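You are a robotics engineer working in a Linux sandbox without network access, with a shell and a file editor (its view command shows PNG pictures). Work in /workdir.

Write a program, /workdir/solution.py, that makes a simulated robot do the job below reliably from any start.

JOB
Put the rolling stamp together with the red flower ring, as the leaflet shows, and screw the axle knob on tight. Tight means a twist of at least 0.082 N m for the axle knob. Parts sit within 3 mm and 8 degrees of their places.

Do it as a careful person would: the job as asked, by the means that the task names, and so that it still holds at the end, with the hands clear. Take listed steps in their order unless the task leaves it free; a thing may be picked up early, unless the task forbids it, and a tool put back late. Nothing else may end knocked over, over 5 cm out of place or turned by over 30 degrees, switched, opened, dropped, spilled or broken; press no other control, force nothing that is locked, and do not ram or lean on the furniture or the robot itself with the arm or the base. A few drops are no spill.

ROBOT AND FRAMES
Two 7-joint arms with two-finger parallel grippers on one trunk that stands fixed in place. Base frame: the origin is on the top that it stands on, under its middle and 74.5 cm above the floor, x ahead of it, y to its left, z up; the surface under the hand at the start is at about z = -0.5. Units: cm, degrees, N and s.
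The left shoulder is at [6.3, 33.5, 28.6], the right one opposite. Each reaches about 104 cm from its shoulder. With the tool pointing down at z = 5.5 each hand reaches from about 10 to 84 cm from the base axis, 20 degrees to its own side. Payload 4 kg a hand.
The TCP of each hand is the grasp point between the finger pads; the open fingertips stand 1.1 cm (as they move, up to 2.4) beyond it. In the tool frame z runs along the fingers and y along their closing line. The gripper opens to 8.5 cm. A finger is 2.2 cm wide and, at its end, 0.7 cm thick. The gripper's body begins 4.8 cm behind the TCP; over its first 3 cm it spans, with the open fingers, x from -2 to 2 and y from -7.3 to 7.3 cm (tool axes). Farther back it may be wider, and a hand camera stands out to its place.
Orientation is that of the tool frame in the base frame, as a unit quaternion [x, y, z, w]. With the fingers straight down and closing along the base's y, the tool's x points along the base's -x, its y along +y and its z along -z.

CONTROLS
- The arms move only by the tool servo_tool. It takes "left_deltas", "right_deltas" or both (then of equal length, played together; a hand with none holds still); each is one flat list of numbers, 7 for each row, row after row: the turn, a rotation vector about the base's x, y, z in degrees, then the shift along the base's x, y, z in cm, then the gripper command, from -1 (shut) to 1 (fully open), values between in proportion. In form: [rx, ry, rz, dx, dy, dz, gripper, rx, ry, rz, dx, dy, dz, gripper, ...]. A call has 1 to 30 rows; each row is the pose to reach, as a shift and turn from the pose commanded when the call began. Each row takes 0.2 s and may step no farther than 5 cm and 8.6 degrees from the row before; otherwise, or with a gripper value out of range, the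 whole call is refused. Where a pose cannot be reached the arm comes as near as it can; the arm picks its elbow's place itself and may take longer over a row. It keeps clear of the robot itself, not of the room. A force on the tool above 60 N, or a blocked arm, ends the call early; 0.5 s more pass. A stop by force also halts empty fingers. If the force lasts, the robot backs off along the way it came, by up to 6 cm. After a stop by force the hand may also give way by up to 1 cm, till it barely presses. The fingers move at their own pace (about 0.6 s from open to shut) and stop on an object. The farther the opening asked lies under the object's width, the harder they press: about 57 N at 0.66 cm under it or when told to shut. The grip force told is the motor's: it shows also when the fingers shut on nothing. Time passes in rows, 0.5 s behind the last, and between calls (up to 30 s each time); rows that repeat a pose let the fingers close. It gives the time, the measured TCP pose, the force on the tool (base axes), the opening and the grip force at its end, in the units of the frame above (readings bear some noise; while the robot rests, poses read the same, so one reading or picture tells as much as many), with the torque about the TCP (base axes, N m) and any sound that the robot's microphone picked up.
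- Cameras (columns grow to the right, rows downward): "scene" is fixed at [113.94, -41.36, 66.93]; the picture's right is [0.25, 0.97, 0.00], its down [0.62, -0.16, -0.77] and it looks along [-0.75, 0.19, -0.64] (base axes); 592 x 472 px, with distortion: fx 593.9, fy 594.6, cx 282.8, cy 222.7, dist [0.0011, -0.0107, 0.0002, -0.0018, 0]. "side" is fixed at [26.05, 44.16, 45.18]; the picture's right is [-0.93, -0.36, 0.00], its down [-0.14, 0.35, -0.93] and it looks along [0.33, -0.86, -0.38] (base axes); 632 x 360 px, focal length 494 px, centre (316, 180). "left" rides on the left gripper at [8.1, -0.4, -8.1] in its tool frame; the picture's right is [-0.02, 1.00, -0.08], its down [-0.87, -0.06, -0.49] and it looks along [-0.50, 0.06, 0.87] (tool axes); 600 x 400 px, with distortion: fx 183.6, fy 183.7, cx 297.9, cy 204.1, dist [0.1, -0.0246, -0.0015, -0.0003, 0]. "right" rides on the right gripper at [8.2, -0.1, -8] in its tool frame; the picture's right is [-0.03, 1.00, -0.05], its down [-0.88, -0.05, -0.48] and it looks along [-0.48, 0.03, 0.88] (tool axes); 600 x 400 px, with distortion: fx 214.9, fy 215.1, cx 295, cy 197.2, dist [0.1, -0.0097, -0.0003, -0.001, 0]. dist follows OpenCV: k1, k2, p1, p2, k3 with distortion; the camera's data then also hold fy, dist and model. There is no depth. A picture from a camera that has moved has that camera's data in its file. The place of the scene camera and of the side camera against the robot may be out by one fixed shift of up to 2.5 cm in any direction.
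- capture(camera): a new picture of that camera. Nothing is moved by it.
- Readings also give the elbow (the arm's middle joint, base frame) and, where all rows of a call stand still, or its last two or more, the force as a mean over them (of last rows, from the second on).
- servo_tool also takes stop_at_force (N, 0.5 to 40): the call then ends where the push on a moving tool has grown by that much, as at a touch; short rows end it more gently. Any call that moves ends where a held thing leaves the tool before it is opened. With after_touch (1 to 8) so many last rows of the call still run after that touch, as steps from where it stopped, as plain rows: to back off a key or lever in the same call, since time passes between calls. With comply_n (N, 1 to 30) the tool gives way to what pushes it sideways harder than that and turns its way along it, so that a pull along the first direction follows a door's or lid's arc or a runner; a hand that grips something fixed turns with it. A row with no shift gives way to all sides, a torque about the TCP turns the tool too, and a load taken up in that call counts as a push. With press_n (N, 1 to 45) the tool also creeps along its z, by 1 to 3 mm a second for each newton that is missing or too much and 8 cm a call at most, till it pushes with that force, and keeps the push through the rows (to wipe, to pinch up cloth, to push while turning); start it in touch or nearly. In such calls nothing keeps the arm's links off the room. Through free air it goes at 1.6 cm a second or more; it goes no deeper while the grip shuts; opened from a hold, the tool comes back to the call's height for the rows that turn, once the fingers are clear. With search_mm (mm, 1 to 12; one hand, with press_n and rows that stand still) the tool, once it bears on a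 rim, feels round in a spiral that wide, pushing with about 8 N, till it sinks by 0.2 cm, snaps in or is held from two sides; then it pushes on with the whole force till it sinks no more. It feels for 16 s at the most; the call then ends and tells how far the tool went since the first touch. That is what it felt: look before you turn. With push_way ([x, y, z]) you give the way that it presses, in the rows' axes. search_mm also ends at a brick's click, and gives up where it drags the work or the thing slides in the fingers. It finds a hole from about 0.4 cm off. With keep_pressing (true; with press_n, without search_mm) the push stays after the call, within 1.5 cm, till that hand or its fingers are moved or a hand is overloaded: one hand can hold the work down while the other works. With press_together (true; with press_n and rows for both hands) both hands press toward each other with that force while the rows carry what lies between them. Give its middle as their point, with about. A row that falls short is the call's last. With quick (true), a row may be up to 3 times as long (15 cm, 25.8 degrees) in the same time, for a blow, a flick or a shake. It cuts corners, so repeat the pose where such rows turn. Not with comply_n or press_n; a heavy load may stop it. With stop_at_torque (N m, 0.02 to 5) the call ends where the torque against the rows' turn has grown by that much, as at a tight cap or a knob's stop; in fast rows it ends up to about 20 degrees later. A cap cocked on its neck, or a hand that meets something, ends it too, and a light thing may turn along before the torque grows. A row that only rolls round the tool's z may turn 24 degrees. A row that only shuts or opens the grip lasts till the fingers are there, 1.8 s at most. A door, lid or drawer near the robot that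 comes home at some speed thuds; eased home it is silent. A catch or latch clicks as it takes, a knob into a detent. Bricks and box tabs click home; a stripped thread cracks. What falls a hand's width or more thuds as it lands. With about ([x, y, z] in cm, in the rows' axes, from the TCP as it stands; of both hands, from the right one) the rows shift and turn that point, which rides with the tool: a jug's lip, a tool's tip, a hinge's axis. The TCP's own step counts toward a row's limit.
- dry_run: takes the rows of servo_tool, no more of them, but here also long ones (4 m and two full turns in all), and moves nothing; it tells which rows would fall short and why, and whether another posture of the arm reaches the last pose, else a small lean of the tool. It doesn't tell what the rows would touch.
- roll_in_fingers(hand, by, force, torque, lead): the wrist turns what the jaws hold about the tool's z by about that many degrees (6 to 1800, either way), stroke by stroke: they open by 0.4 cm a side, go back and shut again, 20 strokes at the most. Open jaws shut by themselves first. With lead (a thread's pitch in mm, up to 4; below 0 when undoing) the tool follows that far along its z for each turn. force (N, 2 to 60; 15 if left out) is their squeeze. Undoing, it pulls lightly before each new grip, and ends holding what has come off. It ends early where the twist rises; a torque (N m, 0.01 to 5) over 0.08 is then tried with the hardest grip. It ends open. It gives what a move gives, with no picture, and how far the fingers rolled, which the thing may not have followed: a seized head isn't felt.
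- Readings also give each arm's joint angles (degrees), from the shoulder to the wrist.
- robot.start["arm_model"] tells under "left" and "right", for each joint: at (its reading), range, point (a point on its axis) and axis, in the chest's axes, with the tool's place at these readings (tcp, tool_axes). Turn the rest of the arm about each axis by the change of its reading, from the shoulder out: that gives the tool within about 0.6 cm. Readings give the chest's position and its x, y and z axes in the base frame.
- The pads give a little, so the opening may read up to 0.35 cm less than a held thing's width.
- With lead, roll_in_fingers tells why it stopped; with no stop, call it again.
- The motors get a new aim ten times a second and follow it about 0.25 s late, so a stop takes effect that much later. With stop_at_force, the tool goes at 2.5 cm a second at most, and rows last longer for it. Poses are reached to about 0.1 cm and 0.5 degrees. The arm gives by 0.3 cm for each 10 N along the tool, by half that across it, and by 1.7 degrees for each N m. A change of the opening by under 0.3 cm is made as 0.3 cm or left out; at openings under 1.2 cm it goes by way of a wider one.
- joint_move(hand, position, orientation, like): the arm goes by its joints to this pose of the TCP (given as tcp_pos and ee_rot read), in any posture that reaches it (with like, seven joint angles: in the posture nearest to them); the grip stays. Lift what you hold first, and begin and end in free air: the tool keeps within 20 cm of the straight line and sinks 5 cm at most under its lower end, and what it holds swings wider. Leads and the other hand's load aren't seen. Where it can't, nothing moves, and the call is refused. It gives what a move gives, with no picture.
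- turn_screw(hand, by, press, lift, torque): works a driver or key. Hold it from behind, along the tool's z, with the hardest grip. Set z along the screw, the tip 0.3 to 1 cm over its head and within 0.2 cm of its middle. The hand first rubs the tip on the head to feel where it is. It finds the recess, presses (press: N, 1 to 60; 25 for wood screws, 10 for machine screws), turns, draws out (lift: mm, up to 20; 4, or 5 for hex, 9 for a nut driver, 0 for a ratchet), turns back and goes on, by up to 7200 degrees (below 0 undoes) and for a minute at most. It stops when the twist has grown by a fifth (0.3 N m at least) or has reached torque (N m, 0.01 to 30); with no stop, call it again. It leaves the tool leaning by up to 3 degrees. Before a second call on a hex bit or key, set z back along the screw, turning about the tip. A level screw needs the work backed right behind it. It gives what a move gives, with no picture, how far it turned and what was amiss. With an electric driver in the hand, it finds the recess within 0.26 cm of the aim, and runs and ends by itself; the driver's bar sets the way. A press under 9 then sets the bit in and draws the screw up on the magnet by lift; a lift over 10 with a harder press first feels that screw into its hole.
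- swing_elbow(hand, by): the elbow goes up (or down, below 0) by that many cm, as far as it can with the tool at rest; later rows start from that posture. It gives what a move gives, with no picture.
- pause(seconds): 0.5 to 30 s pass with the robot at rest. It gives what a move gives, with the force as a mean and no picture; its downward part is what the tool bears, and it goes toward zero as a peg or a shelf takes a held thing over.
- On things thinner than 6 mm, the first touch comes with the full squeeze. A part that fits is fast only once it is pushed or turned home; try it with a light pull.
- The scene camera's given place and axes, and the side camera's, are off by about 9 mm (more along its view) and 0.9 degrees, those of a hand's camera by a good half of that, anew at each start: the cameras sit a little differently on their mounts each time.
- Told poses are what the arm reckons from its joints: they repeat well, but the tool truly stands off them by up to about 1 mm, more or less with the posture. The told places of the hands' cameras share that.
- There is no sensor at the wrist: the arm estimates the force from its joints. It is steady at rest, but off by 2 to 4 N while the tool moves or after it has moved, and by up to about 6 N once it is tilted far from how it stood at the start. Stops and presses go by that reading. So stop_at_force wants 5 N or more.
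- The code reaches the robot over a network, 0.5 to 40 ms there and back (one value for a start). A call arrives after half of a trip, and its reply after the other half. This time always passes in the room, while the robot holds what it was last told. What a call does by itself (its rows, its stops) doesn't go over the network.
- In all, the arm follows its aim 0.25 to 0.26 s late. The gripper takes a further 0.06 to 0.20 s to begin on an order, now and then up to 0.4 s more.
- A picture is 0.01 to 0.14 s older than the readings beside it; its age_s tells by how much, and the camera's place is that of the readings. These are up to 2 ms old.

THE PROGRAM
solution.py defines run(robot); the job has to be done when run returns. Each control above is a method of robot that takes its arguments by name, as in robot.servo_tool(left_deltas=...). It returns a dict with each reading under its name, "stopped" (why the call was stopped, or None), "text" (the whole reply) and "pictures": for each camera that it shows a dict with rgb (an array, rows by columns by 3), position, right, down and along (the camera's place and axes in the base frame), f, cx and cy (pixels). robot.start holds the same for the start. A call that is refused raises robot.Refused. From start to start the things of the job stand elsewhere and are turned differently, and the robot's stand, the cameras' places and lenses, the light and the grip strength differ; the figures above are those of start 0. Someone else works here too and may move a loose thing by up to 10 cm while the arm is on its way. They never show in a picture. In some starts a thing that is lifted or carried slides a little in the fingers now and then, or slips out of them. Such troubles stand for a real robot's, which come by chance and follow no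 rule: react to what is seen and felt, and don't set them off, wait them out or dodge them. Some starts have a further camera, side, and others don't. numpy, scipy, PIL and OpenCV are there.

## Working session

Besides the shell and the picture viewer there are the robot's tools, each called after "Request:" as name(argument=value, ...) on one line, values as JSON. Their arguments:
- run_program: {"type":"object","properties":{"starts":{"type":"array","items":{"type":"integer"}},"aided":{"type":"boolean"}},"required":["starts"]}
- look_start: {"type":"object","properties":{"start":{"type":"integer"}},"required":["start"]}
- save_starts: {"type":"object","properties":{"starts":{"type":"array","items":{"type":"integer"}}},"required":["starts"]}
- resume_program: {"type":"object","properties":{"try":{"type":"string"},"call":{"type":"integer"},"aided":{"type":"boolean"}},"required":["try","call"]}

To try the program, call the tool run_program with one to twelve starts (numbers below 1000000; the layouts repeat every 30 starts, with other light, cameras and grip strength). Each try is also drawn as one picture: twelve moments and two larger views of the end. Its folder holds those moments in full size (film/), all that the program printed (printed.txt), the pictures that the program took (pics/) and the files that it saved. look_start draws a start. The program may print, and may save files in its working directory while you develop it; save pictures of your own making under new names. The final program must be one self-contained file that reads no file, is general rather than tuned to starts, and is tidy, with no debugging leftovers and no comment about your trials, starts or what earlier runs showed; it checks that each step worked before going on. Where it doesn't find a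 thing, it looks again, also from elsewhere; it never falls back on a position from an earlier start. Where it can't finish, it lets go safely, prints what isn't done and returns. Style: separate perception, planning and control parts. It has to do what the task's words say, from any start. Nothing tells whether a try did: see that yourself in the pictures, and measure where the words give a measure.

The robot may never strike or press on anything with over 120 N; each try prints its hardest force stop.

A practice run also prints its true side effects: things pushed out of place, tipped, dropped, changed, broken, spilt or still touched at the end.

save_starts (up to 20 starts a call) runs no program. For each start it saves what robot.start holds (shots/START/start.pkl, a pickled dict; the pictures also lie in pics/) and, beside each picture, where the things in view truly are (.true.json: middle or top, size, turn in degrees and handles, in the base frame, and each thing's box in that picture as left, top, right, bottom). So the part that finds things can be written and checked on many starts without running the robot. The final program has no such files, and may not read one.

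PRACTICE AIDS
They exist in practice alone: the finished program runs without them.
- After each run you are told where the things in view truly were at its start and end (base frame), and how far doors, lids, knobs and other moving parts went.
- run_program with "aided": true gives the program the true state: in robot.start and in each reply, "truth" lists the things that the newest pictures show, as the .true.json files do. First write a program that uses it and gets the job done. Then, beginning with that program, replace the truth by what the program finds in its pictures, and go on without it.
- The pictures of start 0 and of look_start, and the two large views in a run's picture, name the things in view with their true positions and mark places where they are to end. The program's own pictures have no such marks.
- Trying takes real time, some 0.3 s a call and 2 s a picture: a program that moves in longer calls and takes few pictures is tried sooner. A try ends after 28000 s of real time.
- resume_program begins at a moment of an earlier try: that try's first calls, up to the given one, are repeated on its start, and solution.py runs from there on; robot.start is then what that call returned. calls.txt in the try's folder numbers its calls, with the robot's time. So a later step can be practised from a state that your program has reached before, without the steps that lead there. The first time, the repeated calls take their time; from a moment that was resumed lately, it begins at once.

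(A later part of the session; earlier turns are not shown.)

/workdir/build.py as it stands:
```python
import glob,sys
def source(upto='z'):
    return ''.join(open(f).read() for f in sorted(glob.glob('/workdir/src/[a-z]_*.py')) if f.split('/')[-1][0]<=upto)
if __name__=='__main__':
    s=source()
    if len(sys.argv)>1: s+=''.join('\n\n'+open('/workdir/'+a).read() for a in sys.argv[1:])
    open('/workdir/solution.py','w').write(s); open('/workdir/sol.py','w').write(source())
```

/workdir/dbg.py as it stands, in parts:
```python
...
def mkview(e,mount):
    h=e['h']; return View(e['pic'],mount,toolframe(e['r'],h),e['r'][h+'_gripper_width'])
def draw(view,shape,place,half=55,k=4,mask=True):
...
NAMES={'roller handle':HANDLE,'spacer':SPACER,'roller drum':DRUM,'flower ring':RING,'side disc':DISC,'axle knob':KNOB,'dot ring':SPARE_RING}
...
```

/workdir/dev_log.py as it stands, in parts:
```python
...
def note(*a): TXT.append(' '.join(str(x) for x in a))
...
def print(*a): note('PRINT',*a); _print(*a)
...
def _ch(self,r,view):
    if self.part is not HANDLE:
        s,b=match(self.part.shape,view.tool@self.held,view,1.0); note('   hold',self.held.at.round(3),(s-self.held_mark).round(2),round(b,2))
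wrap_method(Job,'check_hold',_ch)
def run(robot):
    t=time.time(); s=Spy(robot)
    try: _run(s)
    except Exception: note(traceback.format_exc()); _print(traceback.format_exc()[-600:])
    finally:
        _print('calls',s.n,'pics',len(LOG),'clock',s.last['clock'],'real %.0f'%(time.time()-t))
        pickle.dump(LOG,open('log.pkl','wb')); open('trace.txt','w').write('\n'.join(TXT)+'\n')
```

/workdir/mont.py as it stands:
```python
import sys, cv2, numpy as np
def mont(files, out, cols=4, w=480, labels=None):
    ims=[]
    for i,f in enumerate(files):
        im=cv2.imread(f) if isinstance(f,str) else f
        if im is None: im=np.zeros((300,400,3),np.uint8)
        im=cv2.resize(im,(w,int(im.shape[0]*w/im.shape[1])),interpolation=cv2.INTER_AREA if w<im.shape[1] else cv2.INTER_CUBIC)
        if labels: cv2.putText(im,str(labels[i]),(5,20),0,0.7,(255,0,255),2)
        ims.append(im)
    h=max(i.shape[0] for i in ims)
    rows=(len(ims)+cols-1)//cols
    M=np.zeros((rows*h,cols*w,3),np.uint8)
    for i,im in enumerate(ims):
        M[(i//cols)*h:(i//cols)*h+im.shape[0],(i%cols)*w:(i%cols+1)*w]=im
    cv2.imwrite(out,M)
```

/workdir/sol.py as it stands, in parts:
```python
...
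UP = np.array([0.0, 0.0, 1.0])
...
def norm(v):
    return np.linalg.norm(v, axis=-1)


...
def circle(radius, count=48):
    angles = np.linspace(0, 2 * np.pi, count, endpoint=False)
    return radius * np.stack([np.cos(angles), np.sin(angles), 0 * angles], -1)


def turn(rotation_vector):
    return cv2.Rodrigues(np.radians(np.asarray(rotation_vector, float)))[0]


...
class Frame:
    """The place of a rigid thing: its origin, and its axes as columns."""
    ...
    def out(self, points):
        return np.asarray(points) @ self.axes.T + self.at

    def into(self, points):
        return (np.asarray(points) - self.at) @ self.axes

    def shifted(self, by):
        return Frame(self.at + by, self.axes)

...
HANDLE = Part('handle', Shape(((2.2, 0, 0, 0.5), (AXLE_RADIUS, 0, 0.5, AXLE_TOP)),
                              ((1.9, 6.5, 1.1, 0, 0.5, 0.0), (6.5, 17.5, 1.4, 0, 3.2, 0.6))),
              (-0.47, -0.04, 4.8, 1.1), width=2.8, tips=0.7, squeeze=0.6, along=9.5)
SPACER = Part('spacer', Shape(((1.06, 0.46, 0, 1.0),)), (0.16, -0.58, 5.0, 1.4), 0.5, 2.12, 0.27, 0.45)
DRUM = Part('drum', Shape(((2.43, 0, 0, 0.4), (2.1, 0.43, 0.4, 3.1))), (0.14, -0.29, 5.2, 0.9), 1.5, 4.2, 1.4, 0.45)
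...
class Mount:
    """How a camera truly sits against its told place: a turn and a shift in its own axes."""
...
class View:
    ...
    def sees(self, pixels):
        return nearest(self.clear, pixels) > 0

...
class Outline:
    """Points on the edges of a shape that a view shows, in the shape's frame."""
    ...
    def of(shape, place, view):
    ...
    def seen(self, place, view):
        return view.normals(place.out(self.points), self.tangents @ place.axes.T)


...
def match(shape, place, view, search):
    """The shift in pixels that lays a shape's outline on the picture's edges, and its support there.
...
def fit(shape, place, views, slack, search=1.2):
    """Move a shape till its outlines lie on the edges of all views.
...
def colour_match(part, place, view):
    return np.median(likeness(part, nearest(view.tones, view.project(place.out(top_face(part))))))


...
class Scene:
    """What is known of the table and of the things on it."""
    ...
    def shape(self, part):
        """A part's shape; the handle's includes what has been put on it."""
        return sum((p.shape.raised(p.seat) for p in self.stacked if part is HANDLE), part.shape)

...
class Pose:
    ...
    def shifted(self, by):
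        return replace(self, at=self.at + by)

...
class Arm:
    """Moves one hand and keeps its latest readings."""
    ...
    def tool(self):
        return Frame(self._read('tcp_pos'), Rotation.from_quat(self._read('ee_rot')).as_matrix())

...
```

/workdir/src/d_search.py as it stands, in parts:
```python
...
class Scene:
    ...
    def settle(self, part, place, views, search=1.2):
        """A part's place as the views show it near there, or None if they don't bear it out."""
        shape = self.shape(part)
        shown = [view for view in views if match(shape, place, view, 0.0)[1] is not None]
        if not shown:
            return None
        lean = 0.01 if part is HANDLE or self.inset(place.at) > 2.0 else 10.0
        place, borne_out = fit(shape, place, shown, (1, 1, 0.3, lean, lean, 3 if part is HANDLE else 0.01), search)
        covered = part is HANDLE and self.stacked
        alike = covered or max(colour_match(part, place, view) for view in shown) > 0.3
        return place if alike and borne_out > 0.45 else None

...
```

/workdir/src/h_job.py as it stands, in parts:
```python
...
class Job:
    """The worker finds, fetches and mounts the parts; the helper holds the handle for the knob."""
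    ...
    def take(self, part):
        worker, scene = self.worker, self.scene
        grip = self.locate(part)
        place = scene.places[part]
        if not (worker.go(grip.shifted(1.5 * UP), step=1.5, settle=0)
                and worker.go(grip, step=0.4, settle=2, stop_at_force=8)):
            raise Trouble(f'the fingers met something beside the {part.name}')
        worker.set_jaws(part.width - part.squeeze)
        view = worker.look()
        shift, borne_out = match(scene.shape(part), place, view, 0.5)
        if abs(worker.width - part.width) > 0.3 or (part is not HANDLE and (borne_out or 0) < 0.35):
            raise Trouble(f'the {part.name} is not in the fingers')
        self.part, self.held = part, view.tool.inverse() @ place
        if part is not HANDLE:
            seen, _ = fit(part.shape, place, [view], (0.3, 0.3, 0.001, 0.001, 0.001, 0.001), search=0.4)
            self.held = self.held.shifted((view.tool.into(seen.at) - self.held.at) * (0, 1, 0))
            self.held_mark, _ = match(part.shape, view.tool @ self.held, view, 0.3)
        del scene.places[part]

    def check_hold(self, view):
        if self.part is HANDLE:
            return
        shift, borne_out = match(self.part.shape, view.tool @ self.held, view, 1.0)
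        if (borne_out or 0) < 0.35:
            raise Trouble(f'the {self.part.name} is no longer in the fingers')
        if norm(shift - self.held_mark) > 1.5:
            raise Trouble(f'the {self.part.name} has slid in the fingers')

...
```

```bash
cd /workdir && head -60 runs/016_start9/trace.txt | cut -c1-220; cat > show.py <<'EOF'
import sys
from dbg import *
PN={p.name:p for p in NAMES.values()}
def load(run): return pickle.load(open(glob.glob(f'/workdir/runs/{run}/log.pkl')[0],'rb'))
def view_of(e):
    m=Mount(); m.error=e['mount']; return mkview(e,m)
def scene_of(e):
    sc=Scene(Frame(*e['board']),Frame(*e['leaflet'])); sc.places={PN[n]:Frame(*f) for n,f in e['places'].items()}; sc.stacked=[PN[n] for n in e['stacked']]; return sc
def annotate(e,k=1.5):
    v=view_of(e); im=np.asarray(e['pic']['rgb'],np.uint8)[...,::-1].copy(); im=(255*(im/255.)**0.8).astype(np.uint8); im=cv2.resize(im,None,fx=k,fy=k,interpolation=cv2.INTER_CUBIC)
    if e['board']:
        sc=scene_of(e); B=[(sc.shape(p),f) for p,f in sc.places.items()]
        if e['part']: B.append((PN[e['part']].shape,v.tool@Frame(*e['held'])))
        for sh,f in B:
            p,_=Outline.of(sh,f,v).seen(f,v)
            for q in ((p+0.5)*k-0.5)[::2]: cv2.circle(im,(int(q[0]*4),int(q[1]*4)),3,(0,255,0),-1,cv2.LINE_AA,2)
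    return im
if __name__=='__main__':
    L=load(sys.argv[1]); a,b=int(sys.argv[2]),int(sys.argv[3]); E=[e for e in L if a<=e['n']<=b]
    cols=2 if len(E)<=4 else 3
    mont([annotate(e) for e in E],'v/a.png',cols,900 if cols==2 else 660,[f"{e['n']} {e['stack'][-2:]}" for e in E])
EOF
python show.py 016_start9 22 36
```

```text
1 l t 8.0 ['find_table', 'reset_posture'] [51.9, 52.71, 34.04] F [0.9, -0.1, -1.1] T 0.03 w 8.53 0.0  
2 l t 8.9 ['find_table', 'reset_posture'] [51.91, 52.71, 34.0] F [0.6, -0.1, -1.0] T 0.04 w 8.53 0.1  
3 pic ['_run_module_as_main', '_run_code', 'find_table']
4 r t 16.4 ['find_table', 'reset_posture'] [40.85, 2.83, 34.01] F [-0.7, -0.8, -0.6] T -0.04 w 8.53 0.2  
5 r t 17.3 ['find_table', 'reset_posture'] [40.8, 2.9, 33.99] F [-0.5, 0.5, -2.0] T -0.04 w 8.53 0.0  
6 pic ['_run_module_as_main', '_run_code', 'find_table']
7 r t 31.7 ['find_table', 'go'] [29.69, -8.67, 34.03] F [0.3, 0.2, -1.1] T -0.05 w 8.53 0.1  
8 l t 35.8 ['look_from', 'travel'] [31.62, 25.01, 14.34] F [1.8, -0.7, 0.3] T 0.02 w 8.53 0.1  
9 pic ['_run_code', 'survey', 'look_round', 'look_from']
10 l t 40.0 ['look_from', 'travel'] [34.54, 18.18, 16.1] F [0.7, -0.7, 1.2] T -0.04 w 8.53 0.0  
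11 pic ['_run_code', 'survey', 'look_round', 'look_from']
12 l t 42.4 ['look_from', 'travel'] [46.5, 18.19, 16.02] F [0.0, -1.6, -0.4] T 0.15 w 8.53 0.1  
13 pic ['_run_code', 'survey', 'look_round', 'look_from']
14 l t 46.7 ['look_from', 'travel'] [41.0, 27.03, 12.84] F [0.6, -2.2, -2.0] T 0.05 w 8.53 0.1  
15 pic ['_run_code', 'survey', 'look_round', 'look_from']
16 l t 49.9 ['look_from', 'travel'] [65.36, 19.16, 15.75] F [0.6, 0.4, 1.6] T 0.2 w 8.53 0.1  
17 pic ['_run_code', 'survey', 'look_round', 'look_from']
18 l t 52.1 ['look_from', 'travel'] [63.22, 24.04, 16.03] F [0.3, 0.3, -0.1] T 0.09 w 8.53 0.2  
19 pic ['_run_code', 'survey', 'look_round', 'look_from']
20 l t 54.5 ['look_from', 'travel'] [76.78, 23.43, 16.07] F [-1.2, 0.9, -0.4] T -0.05 w 8.53 0.0  
21 pic ['_run_code', 'survey', 'look_round', 'look_from']
22 l t 60.2 ['look_from', 'travel'] [71.45, 19.54, 14.4] F [-0.2, -0.3, -0.3] T 0.15 w 8.53 0.1  
23 pic ['_run_code', 'survey', 'look_round', 'look_from']
24 l t 84.0 ['look_from', 'travel'] [57.64, 27.23, 10.4] F [-0.2, 0.4, 0.9] T 0.03 w 3.76 0.1  
25 pic ['take_upright', 'take', 'locate', 'look_from']
26 l t 86.0 ['look_from', 'travel'] [65.7, 26.35, 5.29] F [0.3, 0.4, -0.1] T 0.1 w 3.76 0.0  
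27 pic ['take_upright', 'take', 'locate', 'look_from']
   measure spacer (array([65.79, 26.38,  0.33]), 0, array([ 0.09, -0.12, -0.07]))
28 l t 86.8 ['take', 'go'] [65.78, 26.35, 4.58] F [-0.2, -0.3, -0.1] T 0.22 w 3.76 0.1  
29 l t 88.6 ['take', 'go'] [65.78, 26.35, 3.02] F [2.0, -0.3, 0.0] T 0.25 w 3.76 0.0  
30 l t 90.4 ['take', 'set_jaws'] [65.79, 26.35, 3.04] F [1.8, 0.0, 0.1] T 0.23 w 2.16 35.0  
31 pic ['_run_code', 'mount', 'take_upright', 'take']
32 l t 92.8 ['look_from', 'travel'] [49.78, 25.97, 15.96] F [0.5, -0.4, -1.6] T -0.03 w 2.16 35.1  
33 pic ['_run_code', 'mount', 'measure_axle', 'look_from']
   hold [-0.011  0.027  2.712] [ 0.32 -0.66] 0.52
   measure handle None
PRINT the handle is not where it was; trying again
34 pic ['_run_module_as_main', '_run_code', 'let_go']
35 l t 95.1 ['put_down', 'travel'] [52.99, 17.5, 5.02] F [1.4, 0.2, 0.5] T 0.12 w 2.16 35.0  
36 l t 97.2 ['put_down', 'go'] [53.09, 17.45, 3.03] F [-0.4, 0.2, 0.0] T 0.24 w 2.16 35.0  
37 l t 98.8 ['release', 'set_jaws'] [53.09, 17.45, 3.03] F [-0.5, 0.3, 0.4] T 0.24 w 3.16 0.0  
38 l t 99.7 ['release', 'go'] [53.05, 17.46, 4.56] F [0.0, -0.8, -2.7] T -0.12 w 3.16 0.0  
39 l t 101.0 ['release', 'go'] [53.03, 17.42, 12.39] F [1.2, 2.3, 0.8] T 0.06 w 3.16 0.0  
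40 l t 102.8 ['look_from', 'travel'] [45.3, 20.0, 10.34] F [0.9, 0.3, -0.5] T 0.03 w 3.76 0.1  
41 pic ['take_upright', 'take', 'locate', 'look_from']
42 l t 104.8 ['look_from', 'travel'] [53.02, 17.38, 5.23] F [1.6, -0.6, -0.7] T 0.18 w 3.76 0.0  
43 pic ['take_upright', 'take', 'locate', 'look_from']
   measure spacer (array([53.08, 17.46,  0.33]), 0, array([ 0.08, -0.04, -0.07]))
44 l t 105.7 ['take', 'go'] [53.05, 17.42, 4.56] F [0.7, -0.3, 0.5] T 0.17 w 3.76 0.1  
45 l t 107.4 ['take', 'go'] [53.07, 17.41, 3.02] F [-0.3, -0.3, 0.9] T 0.23 w 3.76 0.1  
46 l t 108.9 ['take', 'set_jaws'] [53.07, 17.42, 3.02] F [-0.6, -0.1, 0.8] T 0.23 w 2.16 35.4  
47 pic ['_run_code', 'mount', 'take_upright', 'take']
48 l t 111.3 ['look_from', 'travel'] [49.81, 26.07, 16.08] F [1.1, -2.6, -0.4] T -0.01 w 2.16 35.1  
49 pic ['_run_code', 'mount', 'measure_axle', 'look_from']
   hold [-0.012  0.004  2.692] [1.09 0.3 ] 0.45
   measure handle None
PRINT the handle is not where it was; trying again
50 pic ['_run_module_as_main', '_run_code', 'let_go']
51 l t 113.6 ['put_down', 'travel'] [53.0, 17.41, 5.03] F [-1.1, 1.1, 1.4] T 0.21 w 2.16 35.7  
52 l t 115.8 ['put_down', 'go'] [53.04, 17.38, 3.04] F [-0.8, 0.7, 0.0] T 0.15 w 2.16 34.9  
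```

View /workdir/v/a.png

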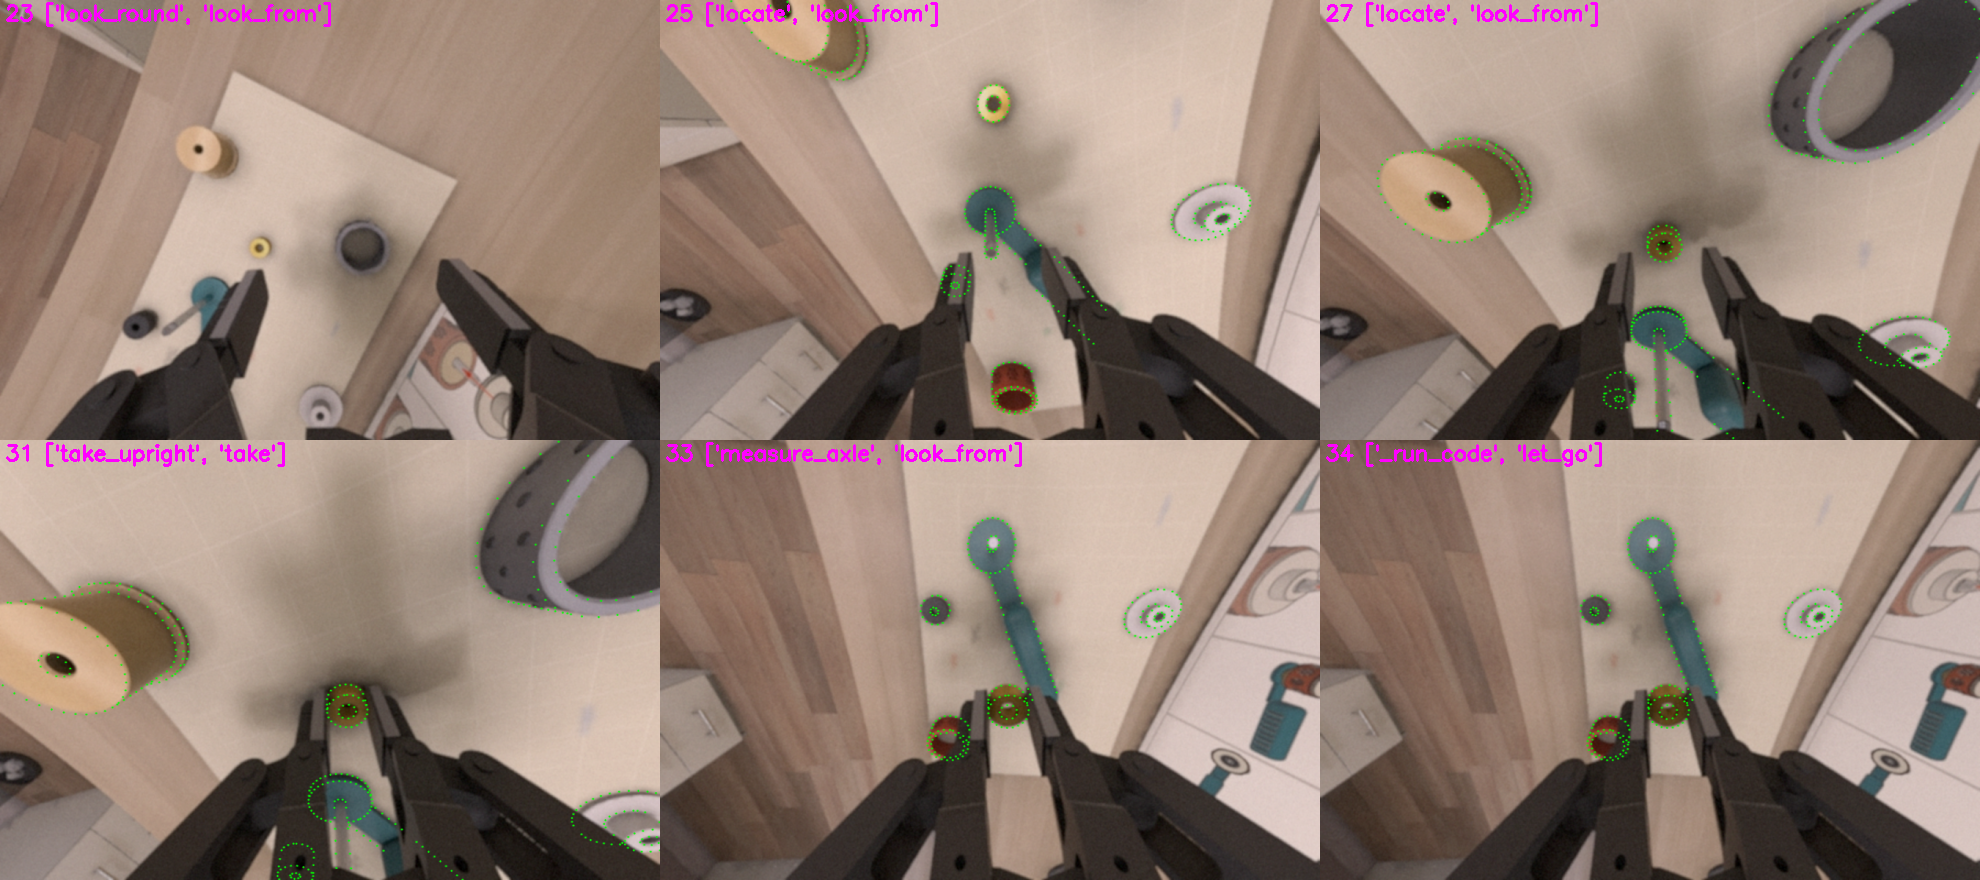

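```bash
cd /workdir && cat > t8.py <<'EOF'
from show import *
L=load('016_start9'); ims=[]
for e in L:
    if e['part']:
        v=view_of(e); sc=scene_of(e); h=v.tool@Frame(*e['held'])
        if len(ims)<8: ims.append(draw(v,SPACER.shape,h,35,6))
        if 'measure_axle' in e['stack']:
            pl=sc.places[HANDLE]; print(match(HANDLE.shape,pl,v,0.5), v.sees(Outline.of(HANDLE.shape,pl,v).seen(pl,v)[0]).mean(),colour_match(HANDLE,pl,v),fit(HANDLE.shape,pl,[v],(1,1,.3,.01,.01,3))[1])
    if 'locate' in e['stack'] and len(ims)<8:
        v=view_of(e); sc=scene_of(e); ims.append(draw(v,SPACER.shape,sc.places[SPACER],35,6))
mont(ims,'v/a.png',4,420)
EOF
python t8.py
```

```text
(array([ 0.17037977, -0.03007852]), np.float64(0.7856477169034496)) 0.948051948051948 0.22189894 0.7969336361746133
(array([ 0.14985834, -0.05476422]), np.float64(0.7803124933292539)) 0.948051948051948 0.22237512 0.7834554241481794
(array([0.10548002, 0.0152538 ]), np.float64(0.8026916660451744)) 0.948051948051948 0.22441465 0.7982506077119179
(array([0.01308375, 0.14003305]), np.float64(0.8064529317128616)) 0.948051948051948 0.22928527 0.8069953332448196
(array([0.13247766, 0.15969072]), np.float64(0.8045803237802921)) 0.9477124183006536 0.22121468 0.8092965783853278
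(array([0.12995201, 0.22286505]), np.float64(0.780141944630466)) 0.948051948051948 0.23015293 0.7952817349185367
```

View /workdir/v/a.png

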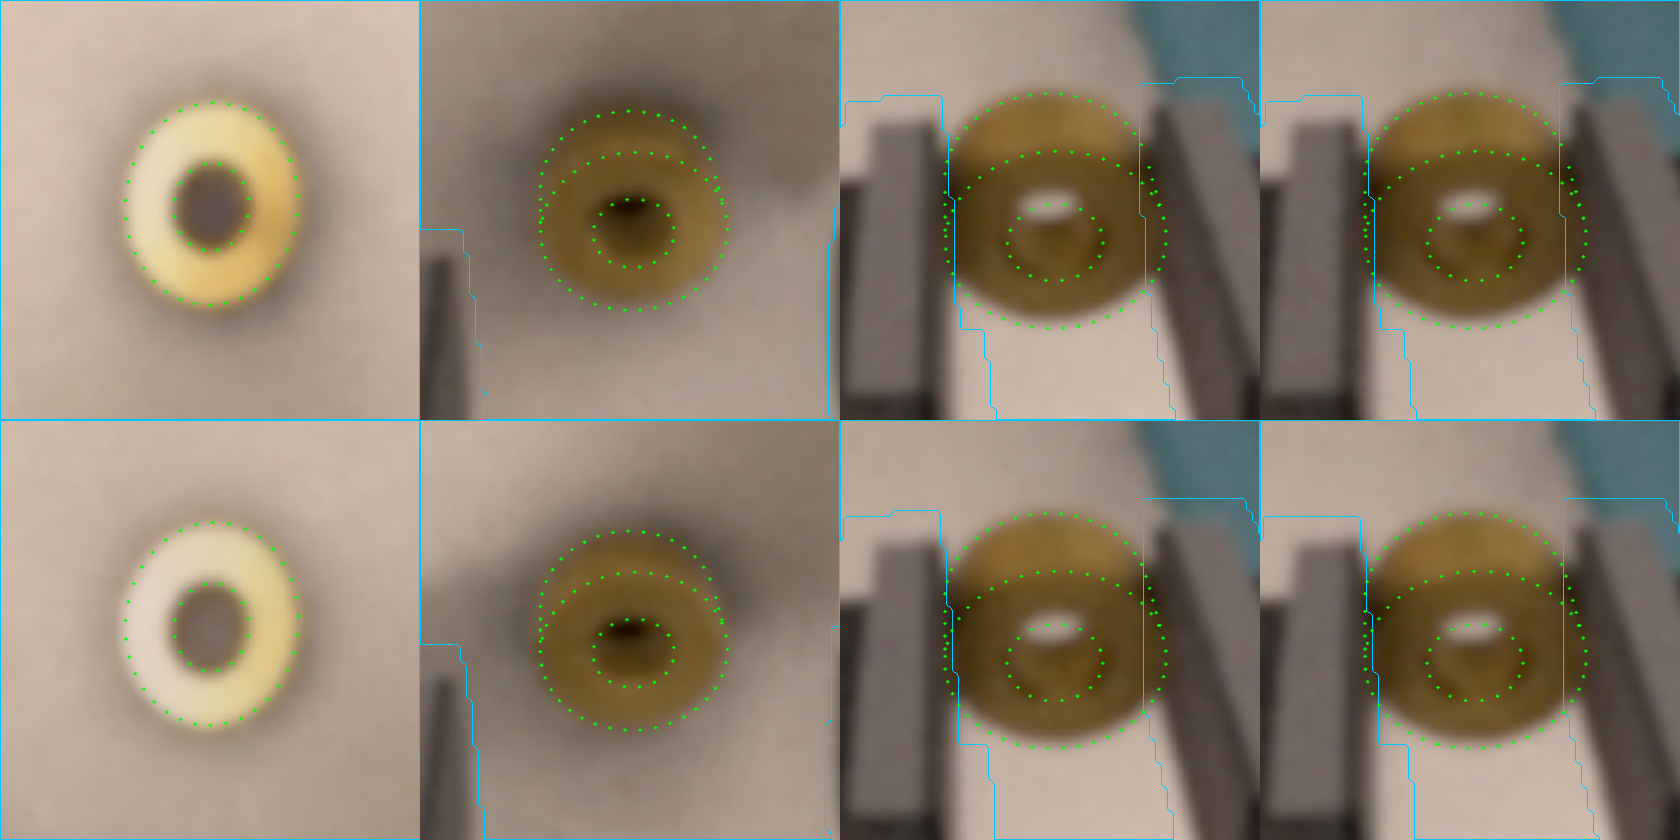

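```bash
cd /workdir && python - <<'EOF'
d=open('src/d_search.py').read()
d=d.replace('''        covered = part is HANDLE and self.stacked
        alike = covered or max(''','''        alike = part is HANDLE or max(''')
open('src/d_search.py','w').write(d)
j=open('src/h_job.py').read()
j=j.replace('''            seen, _ = fit(part.shape, place, [view], (0.3, 0.3, 0.001, 0.001, 0.001, 0.001), search=0.4)
            self.held = self.held.shifted((view.tool.into(seen.at) - self.held.at) * (0, 1, 0))
''','''            self.held = self.held.shifted(self.held.at * (0, -1, 0))
''')
j=j.replace("norm(shift - self.held_mark) > 1.5","norm(shift - self.held_mark) > 2.0")
j=j.replace("SPACER","SPACER")
open('src/h_job.py','w').write(j)
l=open('dev_log.py').read()
l=l.replace("(s-self.held_mark).round(2),round(b,2))","s.round(2),self.held_mark.round(2),round(b,2))")
l+='''
_at=Job.at_axle
def _tap(self,pose,step=3.0,settle=1,**k):
    r=_go(self,pose,step,settle,**k); j=JOB[0]
    if step==0.12:
        h=j.scene.places[HANDLE]; d=self.tool.out(j.held.at)-h.at; note('   TAP',j.part.name,'ok' if r and self.tool.at[2]<pose.at[2]+0.2 else 'BLOCKED',(turn(-pose.heading*UP)@d*(1,-1,1)).round(3),self.force)
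    return r
_go=Arm.go; Arm.go=_tap
'''
open('dev_log.py','w').write(l)
EOF
python build.py dev_log.py
```

```text
(no output)
```

Request:
run_program(starts=[9,0,6,11], aided=true)

```text
start 9: the program ran to its end; ended at 274 s after 161 calls; force stops 0; side effects: none; picture: runs/017_start9/film.png
truly, at the start (base frame, cm): roller handle middle [51.2, 24.1, 3.7], turned -147.0 degrees; spacer middle [65.7, 26.5, 0.9], turned 113.0 degrees; roller drum middle [71.4, 36.0, 1.9], turned -125.0 degrees; flower ring middle [34.1, 29.6, 1.7], turned 38.0 degrees; side disc middle [54.1, 10.7, 1.0], turned 56.0 degrees; axle knob middle [51.0, 32.9, 1.0], turned 131.0 degrees; rolling stamp leaflet middle [53.8, -5.0, 13.0], turned -174.0 degrees; project board middle [54.3, 22.2, 0.0], turned -172.0 degrees
truly, at the end (base frame, cm): roller handle middle [51.2, 24.0, 3.7], turned -147.0 degrees; spacer middle [57.7, 28.2, 1.4], turned 134.0 degrees; roller drum middle [46.6, 31.0, 1.9], turned 176.0 degrees; flower ring middle [34.1, 29.6, 1.7], turned 38.0 degrees; side disc middle [54.1, 10.7, 1.0], turned 56.0 degrees; axle knob middle [51.0, 32.9, 1.0], turned 131.0 degrees; dot ring middle [72.1, 17.5, 1.7], turned -172.0 degrees; project board middle [54.3, 22.2, 0.0], turned -172.0 degrees; rolling stamp leaflet middle [53.8, -5.0, 13.0], turned -174.0 degrees
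the drum is not in the fingers; trying again
the drum is no longer in the fingers; trying again
the drum was not found; trying again
the drum was not found; trying again
the drum was not found; trying again

    ~~~~~~~~~~~^^^^^^^^^^^^^^^^^
  File "solution.py", line 1158, in attempt
    return step(*arguments)
  File "solution.py", line 1440, in mount
    self.take_upright(part)
    ~~~~~~~~~~~~~~~~~^^^^^^
  File "solution.py", line 1339, in take_upright
    self.take(part)
    ~~~~~~~~~^^^^^^
  File "solution.py", line 1287, in take
    grip = self.locate(part)
  File "solution.py", line 1277, in locate
    self.find_again(part)
    ~~~~~~~~~~~~~~~^^^^^^
  File "solution.py", line 1259, in find_again
    raise Trouble(f'the {part.name} was not found')
<run_path>.Trouble: the drum was not found

calls 161 pics 68 clock 274.1 real 233

start 0: the program ran to its end; ended at 191 s after 89 calls; force stops 0; side effects: none; picture: runs/017_start0/film.png
truly, at the start (base frame, cm): roller handle middle [52.4, -22.5, 3.5], turned 109.0 degrees; spacer middle [66.9, -46.3, 0.7], turned 84.0 degrees; roller drum middle [34.6, -14.4, 1.7], turned -53.0 degrees; flower ring middle [42.9, -33.2, 1.5], turned -170.0 degrees; side disc middle [25.9, -19.9, 0.8], turned 165.0 degrees; axle knob middle [67.2, -32.6, 0.8], turned -97.0 degrees; rolling stamp leaflet middle [33.9, -54.2, 12.7], turned 137.0 degrees; dot ring middle [57.4, -48.9, 1.5], turned 130.0 degrees; project board middle [51.9, -31.4, -0.2], turned 130.0 degrees
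truly, at the end (base frame, cm): roller handle middle [52.4, -22.5, 3.5], turned 109.0 degrees; spacer middle [66.9, -46.3, 0.7], turned 84.0 degrees; roller drum middle [34.6, -14.4, 1.7], turned -53.0 degrees; flower ring middle [42.9, -33.2, 1.5], turned -170.0 degrees; side disc middle [25.9, -19.9, 0.8], turned 165.0 degrees; axle knob middle [67.2, -32.6, 0.8], turned -97.0 degrees; project board middle [51.9, -31.4, -0.2], turned 130.0 degrees; dot ring middle [57.4, -48.9, 1.5], turned 130.0 degrees; rolling stamp leaflet middle [33.9, -54.2, 12.7], turned 137.0 degrees
the right hand has no clear way; trying again
the right hand has no clear way; trying again
the right hand has no clear way; trying again
the right hand has no clear way; trying again
the right hand has no clear way; trying again
1158, in attempt
    return step(*arguments)
  File "solution.py", line 1234, in survey
    views = self.look_round([(scene.board.out((x, 0, 0)), *wish) for x, *wish in SURVEY], (2, 0, 16))
  File "solution.py", line 1203, in look_round
    views.append(self.look_from(pose))
                 ~~~~~~~~~~~~~~^^^^^^
  File "solution.py", line 1189, in look_from
    self.travel(self.worker, pose, lowest)
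    ~~~~~~~~~~~^^^^^^^^^^^^^^^^^^^^^^^^^^^
  File "solution.py", line 1183, in travel
    raise Trouble(f'the {arm.side} hand has no clear way')
<run_path>.Trouble: the right hand has no clear way

calls 89 pics 38 clock 191.4 real 141

start 6: the program ran to its end; ended at 166 s after 94 calls; force stops 0; side effects: roller spacer is still touched; picture: runs/017_start6/film.png
truly, at the start (base frame, cm): roller handle middle [43.9, 51.3, 3.5], turned 40.0 degrees; spacer middle [61.5, 63.4, 0.7], turned -74.0 degrees; roller drum middle [20.5, 44.6, 1.8], turned 108.0 degrees; flower ring middle [30.2, 53.7, 1.5], turned -52.0 degrees; side disc middle [34.0, 32.6, 0.8], turned -53.0 degrees; axle knob middle [51.3, 42.8, 0.9], turned 28.0 degrees; rolling stamp leaflet middle [45.4, 17.9, 12.8], turned -140.0 degrees; dot ring middle [59.1, 53.9, 1.5], turned -143.0 degrees; project board middle [41.3, 49.1, -0.1], turned -143.0 degrees
truly, at the end (base frame, cm): roller handle middle [38.5, 48.3, 3.5], turned -95.0 degrees; spacer middle [61.4, 63.7, 0.7], turned -79.0 degrees; roller drum middle [20.5, 44.6, 1.8], turned 108.0 degrees; flower ring middle [30.2, 53.7, 1.5], turned -52.0 degrees; side disc middle [34.0, 32.6, 0.8], turned -53.0 degrees; axle knob middle [51.3, 42.8, 0.9], turned 28.0 degrees; dot ring middle [59.1, 53.9, 1.5], turned -143.0 degrees; project board middle [41.3, 49.1, -0.1], turned -143.0 degrees; rolling stamp leaflet middle [45.4, 17.9, 12.8], turned -140.0 degrees
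the spacer is not in the fingers; trying again
the spacer is not in the fingers; trying again
the spacer is not in the fingers; trying again
the spacer is not in the fingers; trying again
the spacer is not in the fingers; trying again
last):
  File "solution.py", line 1536, in run
    try: _run(s)
         ~~~~^^^
  File "solution.py", line 1483, in run
    job.attempt(job.mount, part)
    ~~~~~~~~~~~^^^^^^^^^^^^^^^^^
  File "solution.py", line 1158, in attempt
    return step(*arguments)
  File "solution.py", line 1440, in mount
    self.take_upright(part)
    ~~~~~~~~~~~~~~~~~^^^^^^
  File "solution.py", line 1339, in take_upright
    self.take(part)
    ~~~~~~~~~^^^^^^
  File "solution.py", line 1296, in take
    raise Trouble(f'the {part.name} is not in the fingers')
<run_path>.Trouble: the spacer is not in the fingers

calls 94 pics 31 clock 165.8 real 160

start 11: the program ran to its end; ended at 163 s after 77 calls; force stops 0; side effects: none; picture: runs/017_start11/film.png
truly, at the start (base frame, cm): roller handle middle [60.6, -5.8, 3.8], turned -132.0 degrees; spacer middle [85.8, -18.7, 1.0], turned 36.0 degrees; roller drum middle [67.1, -22.1, 2.0], turned 153.0 degrees; flower ring middle [48.5, 2.5, 1.8], turned 110.0 degrees; side disc middle [43.6, -3.9, 1.1], turned -137.0 degrees; axle knob middle [82.8, -16.2, 1.1], turned -141.0 degrees; rolling stamp leaflet middle [41.8, -40.7, 13.0], turned 150.0 degrees; project board middle [66.0, -18.7, 0.1], turned 142.0 degrees; dot ring middle [75.1, -34.7, 1.8], turned 142.0 degrees
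truly, at the end (base frame, cm): roller handle middle [60.6, -5.8, 3.8], turned -132.0 degrees; spacer middle [85.8, -18.7, 1.0], turned 36.0 degrees; roller drum middle [67.1, -22.1, 2.0], turned 153.0 degrees; flower ring middle [48.5, 2.5, 1.8], turned 110.0 degrees; side disc middle [43.6, -3.9, 1.1], turned -137.0 degrees; axle knob middle [82.8, -16.2, 1.1], turned -141.0 degrees; project board middle [66.0, -18.7, 0.1], turned 142.0 degrees; dot ring middle [75.1, -34.7, 1.8], turned 142.0 degrees; rolling stamp leaflet middle [41.8, -40.7, 13.0], turned 150.0 degrees
the right hand has no clear way; trying again
the right hand has no clear way; trying again
the right hand has no clear way; trying again
the right hand has no clear way; trying again
the right hand has no clear way; trying again
1158, in attempt
    return step(*arguments)
  File "solution.py", line 1234, in survey
    views = self.look_round([(scene.board.out((x, 0, 0)), *wish) for x, *wish in SURVEY], (2, 0, 16))
  File "solution.py", line 1203, in look_round
    views.append(self.look_from(pose))
                 ~~~~~~~~~~~~~~^^^^^^
  File "solution.py", line 1189, in look_from
    self.travel(self.worker, pose, lowest)
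    ~~~~~~~~~~~^^^^^^^^^^^^^^^^^^^^^^^^^^^
  File "solution.py", line 1183, in travel
    raise Trouble(f'the {arm.side} hand has no clear way')
<run_path>.Trouble: the right hand has no clear way

calls 77 pics 32 clock 163.2 real 124
```

```bash
cd /workdir && sed -i 's/_print(traceback.format_exc()\[-600:\])/_print(traceback.format_exc().splitlines()[-1])/' dev_log.py; sed -n 33,85p runs/017_start9/trace.txt | cut -c1-250; echo; sed -n 40,52p runs/017_start6/trace.txt | cut -c1-200; grep -n -B3 -m1 PRINT runs/017_start0/trace.txt runs/017_start11/trace.txt | cut -c1-200
```

```text
32 l t 93.4 ['look_from', 'travel'] [49.83, 25.99, 16.04] F [0.1, -0.7, -1.1] T 0.04 w 2.16 35.4  
33 pic ['_run_code', 'mount', 'measure_axle', 'look_from']
   hold [0.02  0.    2.713] [ 0.27 -1.11] [-0.06 -0.68] 0.49
   measure handle (array([57.77, 28.09,  0.36]), 0, array([ 0.15, -0.18, -0.04]))
34 l t 95.3 ['look_from', 'travel'] [57.7, 28.05, 10.93] F [1.5, 0.6, 0.5] T 0.11 w 2.16 34.8  
35 pic ['_run_code', 'mount', 'thread_on', 'look_from']
   hold [0.02  0.    2.713] [ 1.16 -2.03] [-0.06 -0.68] 0.49
36 l t 96.2 ['_tap', 'go'] [57.75, 28.05, 10.03] F [1.8, -1.1, -0.1] T 0.14 w 2.16 34.9  
37 l t 98.6 ['_tap', 'go'] [57.72, 28.05, 9.18] F [1.0, 0.1, -1.1] T 0.26 w 2.16 34.6  
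   TAP spacer ok [-0.041  0.024  6.11 ] [ 1.   0.1 -1.1]
38 l t 103.1 ['_tap', 'go'] [57.77, 28.1, 3.63] F [-0.6, -0.5, 0.6] T 0.27 w 2.16 35.2  
39 l t 104.6 ['release', 'set_jaws'] [57.77, 28.1, 3.63] F [-0.7, -0.4, 0.9] T 0.27 w 3.16 0.1  
40 l t 105.5 ['_tap', 'go'] [57.75, 28.08, 5.14] F [-2.0, -0.1, -0.2] T -0.11 w 3.16 0.1  
41 l t 106.9 ['_tap', 'go'] [57.74, 28.01, 12.39] F [-0.4, 0.3, 0.5] T 0.03 w 3.16 0.0  
42 l t 108.2 ['look_from', 'travel'] [55.8, 27.58, 12.52] F [2.1, 1.4, 2.7] T -0.01 w 3.16 0.1  
43 pic ['_run_code', 'mount', 'check_seat', 'look_from']
44 l t 110.1 ['look_from', 'travel'] [63.29, 35.5, 12.49] F [-0.5, -0.7, 0.0] T 0.02 w 5.76 0.0  
45 pic ['take_upright', 'take', 'locate', 'look_from']
46 l t 111.9 ['look_from', 'travel'] [71.51, 35.85, 7.25] F [1.6, -0.9, -0.7] T 0.14 w 5.76 0.0  
47 pic ['take_upright', 'take', 'locate', 'look_from']
   measure drum (array([71.55, 35.89,  0.36]), 0, array([ 0.15, -0.11, -0.04]))
48 l t 113.0 ['_tap', 'go'] [71.51, 35.87, 5.48] F [1.2, 0.2, -0.1] T 0.29 w 5.76 0.0  
49 l t 114.7 ['_tap', 'go'] [71.55, 35.87, 4.01] F [-0.2, 0.7, 3.0] T 0.11 w 5.76 0.2  
50 l t 116.2 ['take', 'set_jaws'] [71.55, 35.87, 4.02] F [-0.1, 0.8, 3.0] T 0.12 w 4.16 27.8  
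51 pic ['_run_code', 'mount', 'take_upright', 'take']
PRINT the drum is not in the fingers; trying again
52 l t 117.6 ['let_go', 'set_jaws'] [71.55, 35.86, 4.02] F [0.1, 0.7, 3.1] T 0.11 w 5.16 0.0  
53 l t 118.9 ['_tap', 'go'] [71.54, 35.86, 12.41] F [0.5, 1.3, 1.2] T 0.06 w 5.16 0.0  
54 l t 120.7 ['look_from', 'travel'] [63.32, 35.47, 12.44] F [2.4, 0.1, 0.2] T 0.14 w 5.76 0.0  
55 pic ['take_upright', 'take', 'locate', 'look_from']
56 l t 122.5 ['look_from', 'travel'] [71.55, 35.85, 7.19] F [2.9, 0.0, 1.1] T 0.18 w 5.76 0.1  
57 pic ['take_upright', 'take', 'locate', 'look_from']
   measure drum (array([71.54, 35.89,  0.36]), 0, array([ 0.14, -0.11, -0.04]))
58 l t 123.6 ['_tap', 'go'] [71.48, 35.86, 5.47] F [1.7, 0.4, 0.2] T 0.28 w 5.76 0.2  
59 l t 125.3 ['_tap', 'go'] [71.49, 35.81, 4.0] F [0.7, 0.6, -1.4] T 0.22 w 5.76 0.0  
60 l t 127.3 ['take', 'set_jaws'] [71.49, 35.82, 4.03] F [-0.1, 1.4, -1.2] T 0.2 w 4.16 27.3  
61 pic ['_run_code', 'mount', 'take_upright', 'take']
62 l t 130.1 ['look_from', 'travel'] [49.83, 26.01, 16.01] F [0.5, -0.2, 0.7] T 0.0 w 4.16 27.5  
63 pic ['_run_code', 'mount', 'measure_axle', 'look_from']
PRINT the drum is no longer in the fingers; trying again
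64 pic ['_run_module_as_main', '_run_code', 'let_go']
65 l t 131.5 ['release', 'set_jaws'] [49.83, 26.01, 16.0] F [0.6, -0.2, 1.1] T 0.0 w 5.16 0.0  
66 l t 132.5 ['_tap', 'go'] [49.77, 26.02, 17.6] F [2.1, 0.0, -1.4] T -0.18 w 5.16 0.1  
67 l t 133.6 ['_tap', 'go'] [49.82, 25.99, 12.29] F [1.7, 0.0, -0.5] T 0.26 w 5.16 0.0  
68 l t 137.0 ['look_from', 'travel'] [46.9, 33.66, 12.51] F [1.6, -2.3, 0.6] T 0.03 w 5.76 0.1  
69 pic ['take_upright', 'take', 'locate', 'look_from']
70 l t 138.8 ['look_from', 'travel'] [49.81, 26.0, 7.2] F [1.7, 1.2, -1.0] T 0.17 w 5.76 0.0  
71 pic ['take_upright', 'take', 'locate', 'look_from']
   measure drum None
72 l t 141.0 ['look_from', 'travel'] [49.18, 32.65, 15.47] F [0.1, -1.4, -1.0] T 0.0 w 5.76 0.2  
73 pic ['locate', 'find_again', 'look_round', 'look_from']
74 l t 144.2 ['look_from', 'travel'] [43.2, 27.07, 15.42] F [-0.1, -0.7, -0.2] T 0.05 w 5.76 0.0  
75 pic ['locate', 'find_again', 'look_round', 'look_from']

39 l t 108.2 ['look_from', 'travel'] [61.4, 63.48, 4.99] F [-0.6, 0.5, 0.4] T 0.05 w 3.8 0.1  
40 pic ['take_upright', 'take', 'locate', 'look_from']
   measure spacer (array([61.37, 63.37,  0.17]), 0, array([-0.13, -0.03, -0.03]))
41 l t 109.1 ['_tap', 'go'] [61.43, 63.39, 4.41] F [-0.9, 0.7, 0.3] T 0.08 w 3.8 0.1  
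42 l t 110.8 ['_tap', 'go'] [61.38, 63.4, 2.84] F [-1.4, 0.2, 0.5] T 0.19 w 3.8 0.1  
43 l t 112.3 ['take', 'set_jaws'] [61.39, 63.4, 2.85] F [-1.5, 0.3, 0.7] T 0.19 w 2.08 25.0  
44 pic ['_run_code', 'mount', 'take_upright', 'take']
PRINT the spacer is not in the fingers; trying again
45 l t 113.8 ['let_go', 'set_jaws'] [61.39, 63.4, 2.85] F [-1.4, 0.3, 0.5] T 0.19 w 3.12 0.1  
46 l t 115.3 ['_tap', 'go'] [61.38, 63.4, 12.21] F [-0.5, -0.1, 0.2] T 0.13 w 3.12 0.0  
47 l t 117.1 ['look_from', 'travel'] [54.19, 59.49, 10.17] F [0.4, 0.1, 0.1] T 0.04 w 3.72 0.0  
48 pic ['take_upright', 'take', 'locate', 'look_from']
49 l t 119.0 ['look_from', 'travel'] [61.35, 63.44, 5.09] F [-0.4, 0.1, -0.1] T 0.17 w 3.72 0.0  
runs/017_start0/trace.txt-17-17 pic ['_run_code', 'survey', 'look_round', 'look_from']
runs/017_start0/trace.txt-18-18 r t 59.0 ['look_from', 'travel'] [56.35, -32.95, 15.38] F [0.0, 0.4, 1.2] T -0.05 w 8.52 0.0  
runs/017_start0/trace.txt-19-19 pic ['_run_code', 'survey', 'look_round', 'look_from']
runs/017_start0/trace.txt:20:PRINT the right hand has no clear way; trying again
--
runs/017_start11/trace.txt-15-15 pic ['_run_code', 'survey', 'look_round', 'look_from']
runs/017_start11/trace.txt-16-16 r t 50.8 ['look_from', 'travel'] [64.43, -17.94, 12.67] F [0.4, 1.3, -1.2] T -0.09 w 8.53 0.0  
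runs/017_start11/trace.txt-17-17 pic ['_run_code', 'survey', 'look_round', 'look_from']
runs/017_start11/trace.txt:18:PRINT the right hand has no clear way; trying again
```

```bash
cd /workdir && cat > t8.py <<'EOF'
from show import *
ims=[]
for run,ns,part in (('017_start9',(47,51,61,63),DRUM),('017_start6',(40,44),SPACER),('017_start9',(33,35),SPACER)):
  for e in load(run):
    if e['n'] in ns:
        v=view_of(e); sc=scene_of(e); h=v.tool@Frame(*e['held']) if e['part'] else sc.places[part]
        ims.append(draw(v,part.shape,h,70 if part is DRUM else 35,3 if part is DRUM else 6)); print(e['n'],match(part.shape,h,v,0.5),v.sees(Outline.of(part.shape,h,v).seen(h,v)[0]).mean())
mont(ims,'v/a.png',4,420)
EOF
python t8.py; python - <<'EOF'
import sys; sys.path.insert(0,'/workdir')
from show import *
L=load('017_start9'); cv2.imwrite('/workdir/v/b.png',annotate([e for e in L if e['n']==73][0]))
EOF
```

```text
47 (array([-0.29336756, -0.87956939]), np.float64(0.5836451052902061)) 1.0
51 (array([0., 0.]), None) 0.6972972972972973
61 (array([ 0.83751731, -0.16881726]), np.float64(0.6701801749080366)) 0.7010869565217391
63 (array([0., 0.]), None) 0.6918918918918919
40 (array([1.55965512, 1.51602656]), np.float64(0.841454568816113)) 1.0
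44 (array([0., 0.]), None) 0.6704545454545454
33 (array([ 0.27162309, -1.10665539]), np.float64(0.48512323950747543)) 0.7159090909090909
35 (array([ 1.16343782, -2.03221233]), np.float64(0.4865316737056128)) 0.7191011235955056
```

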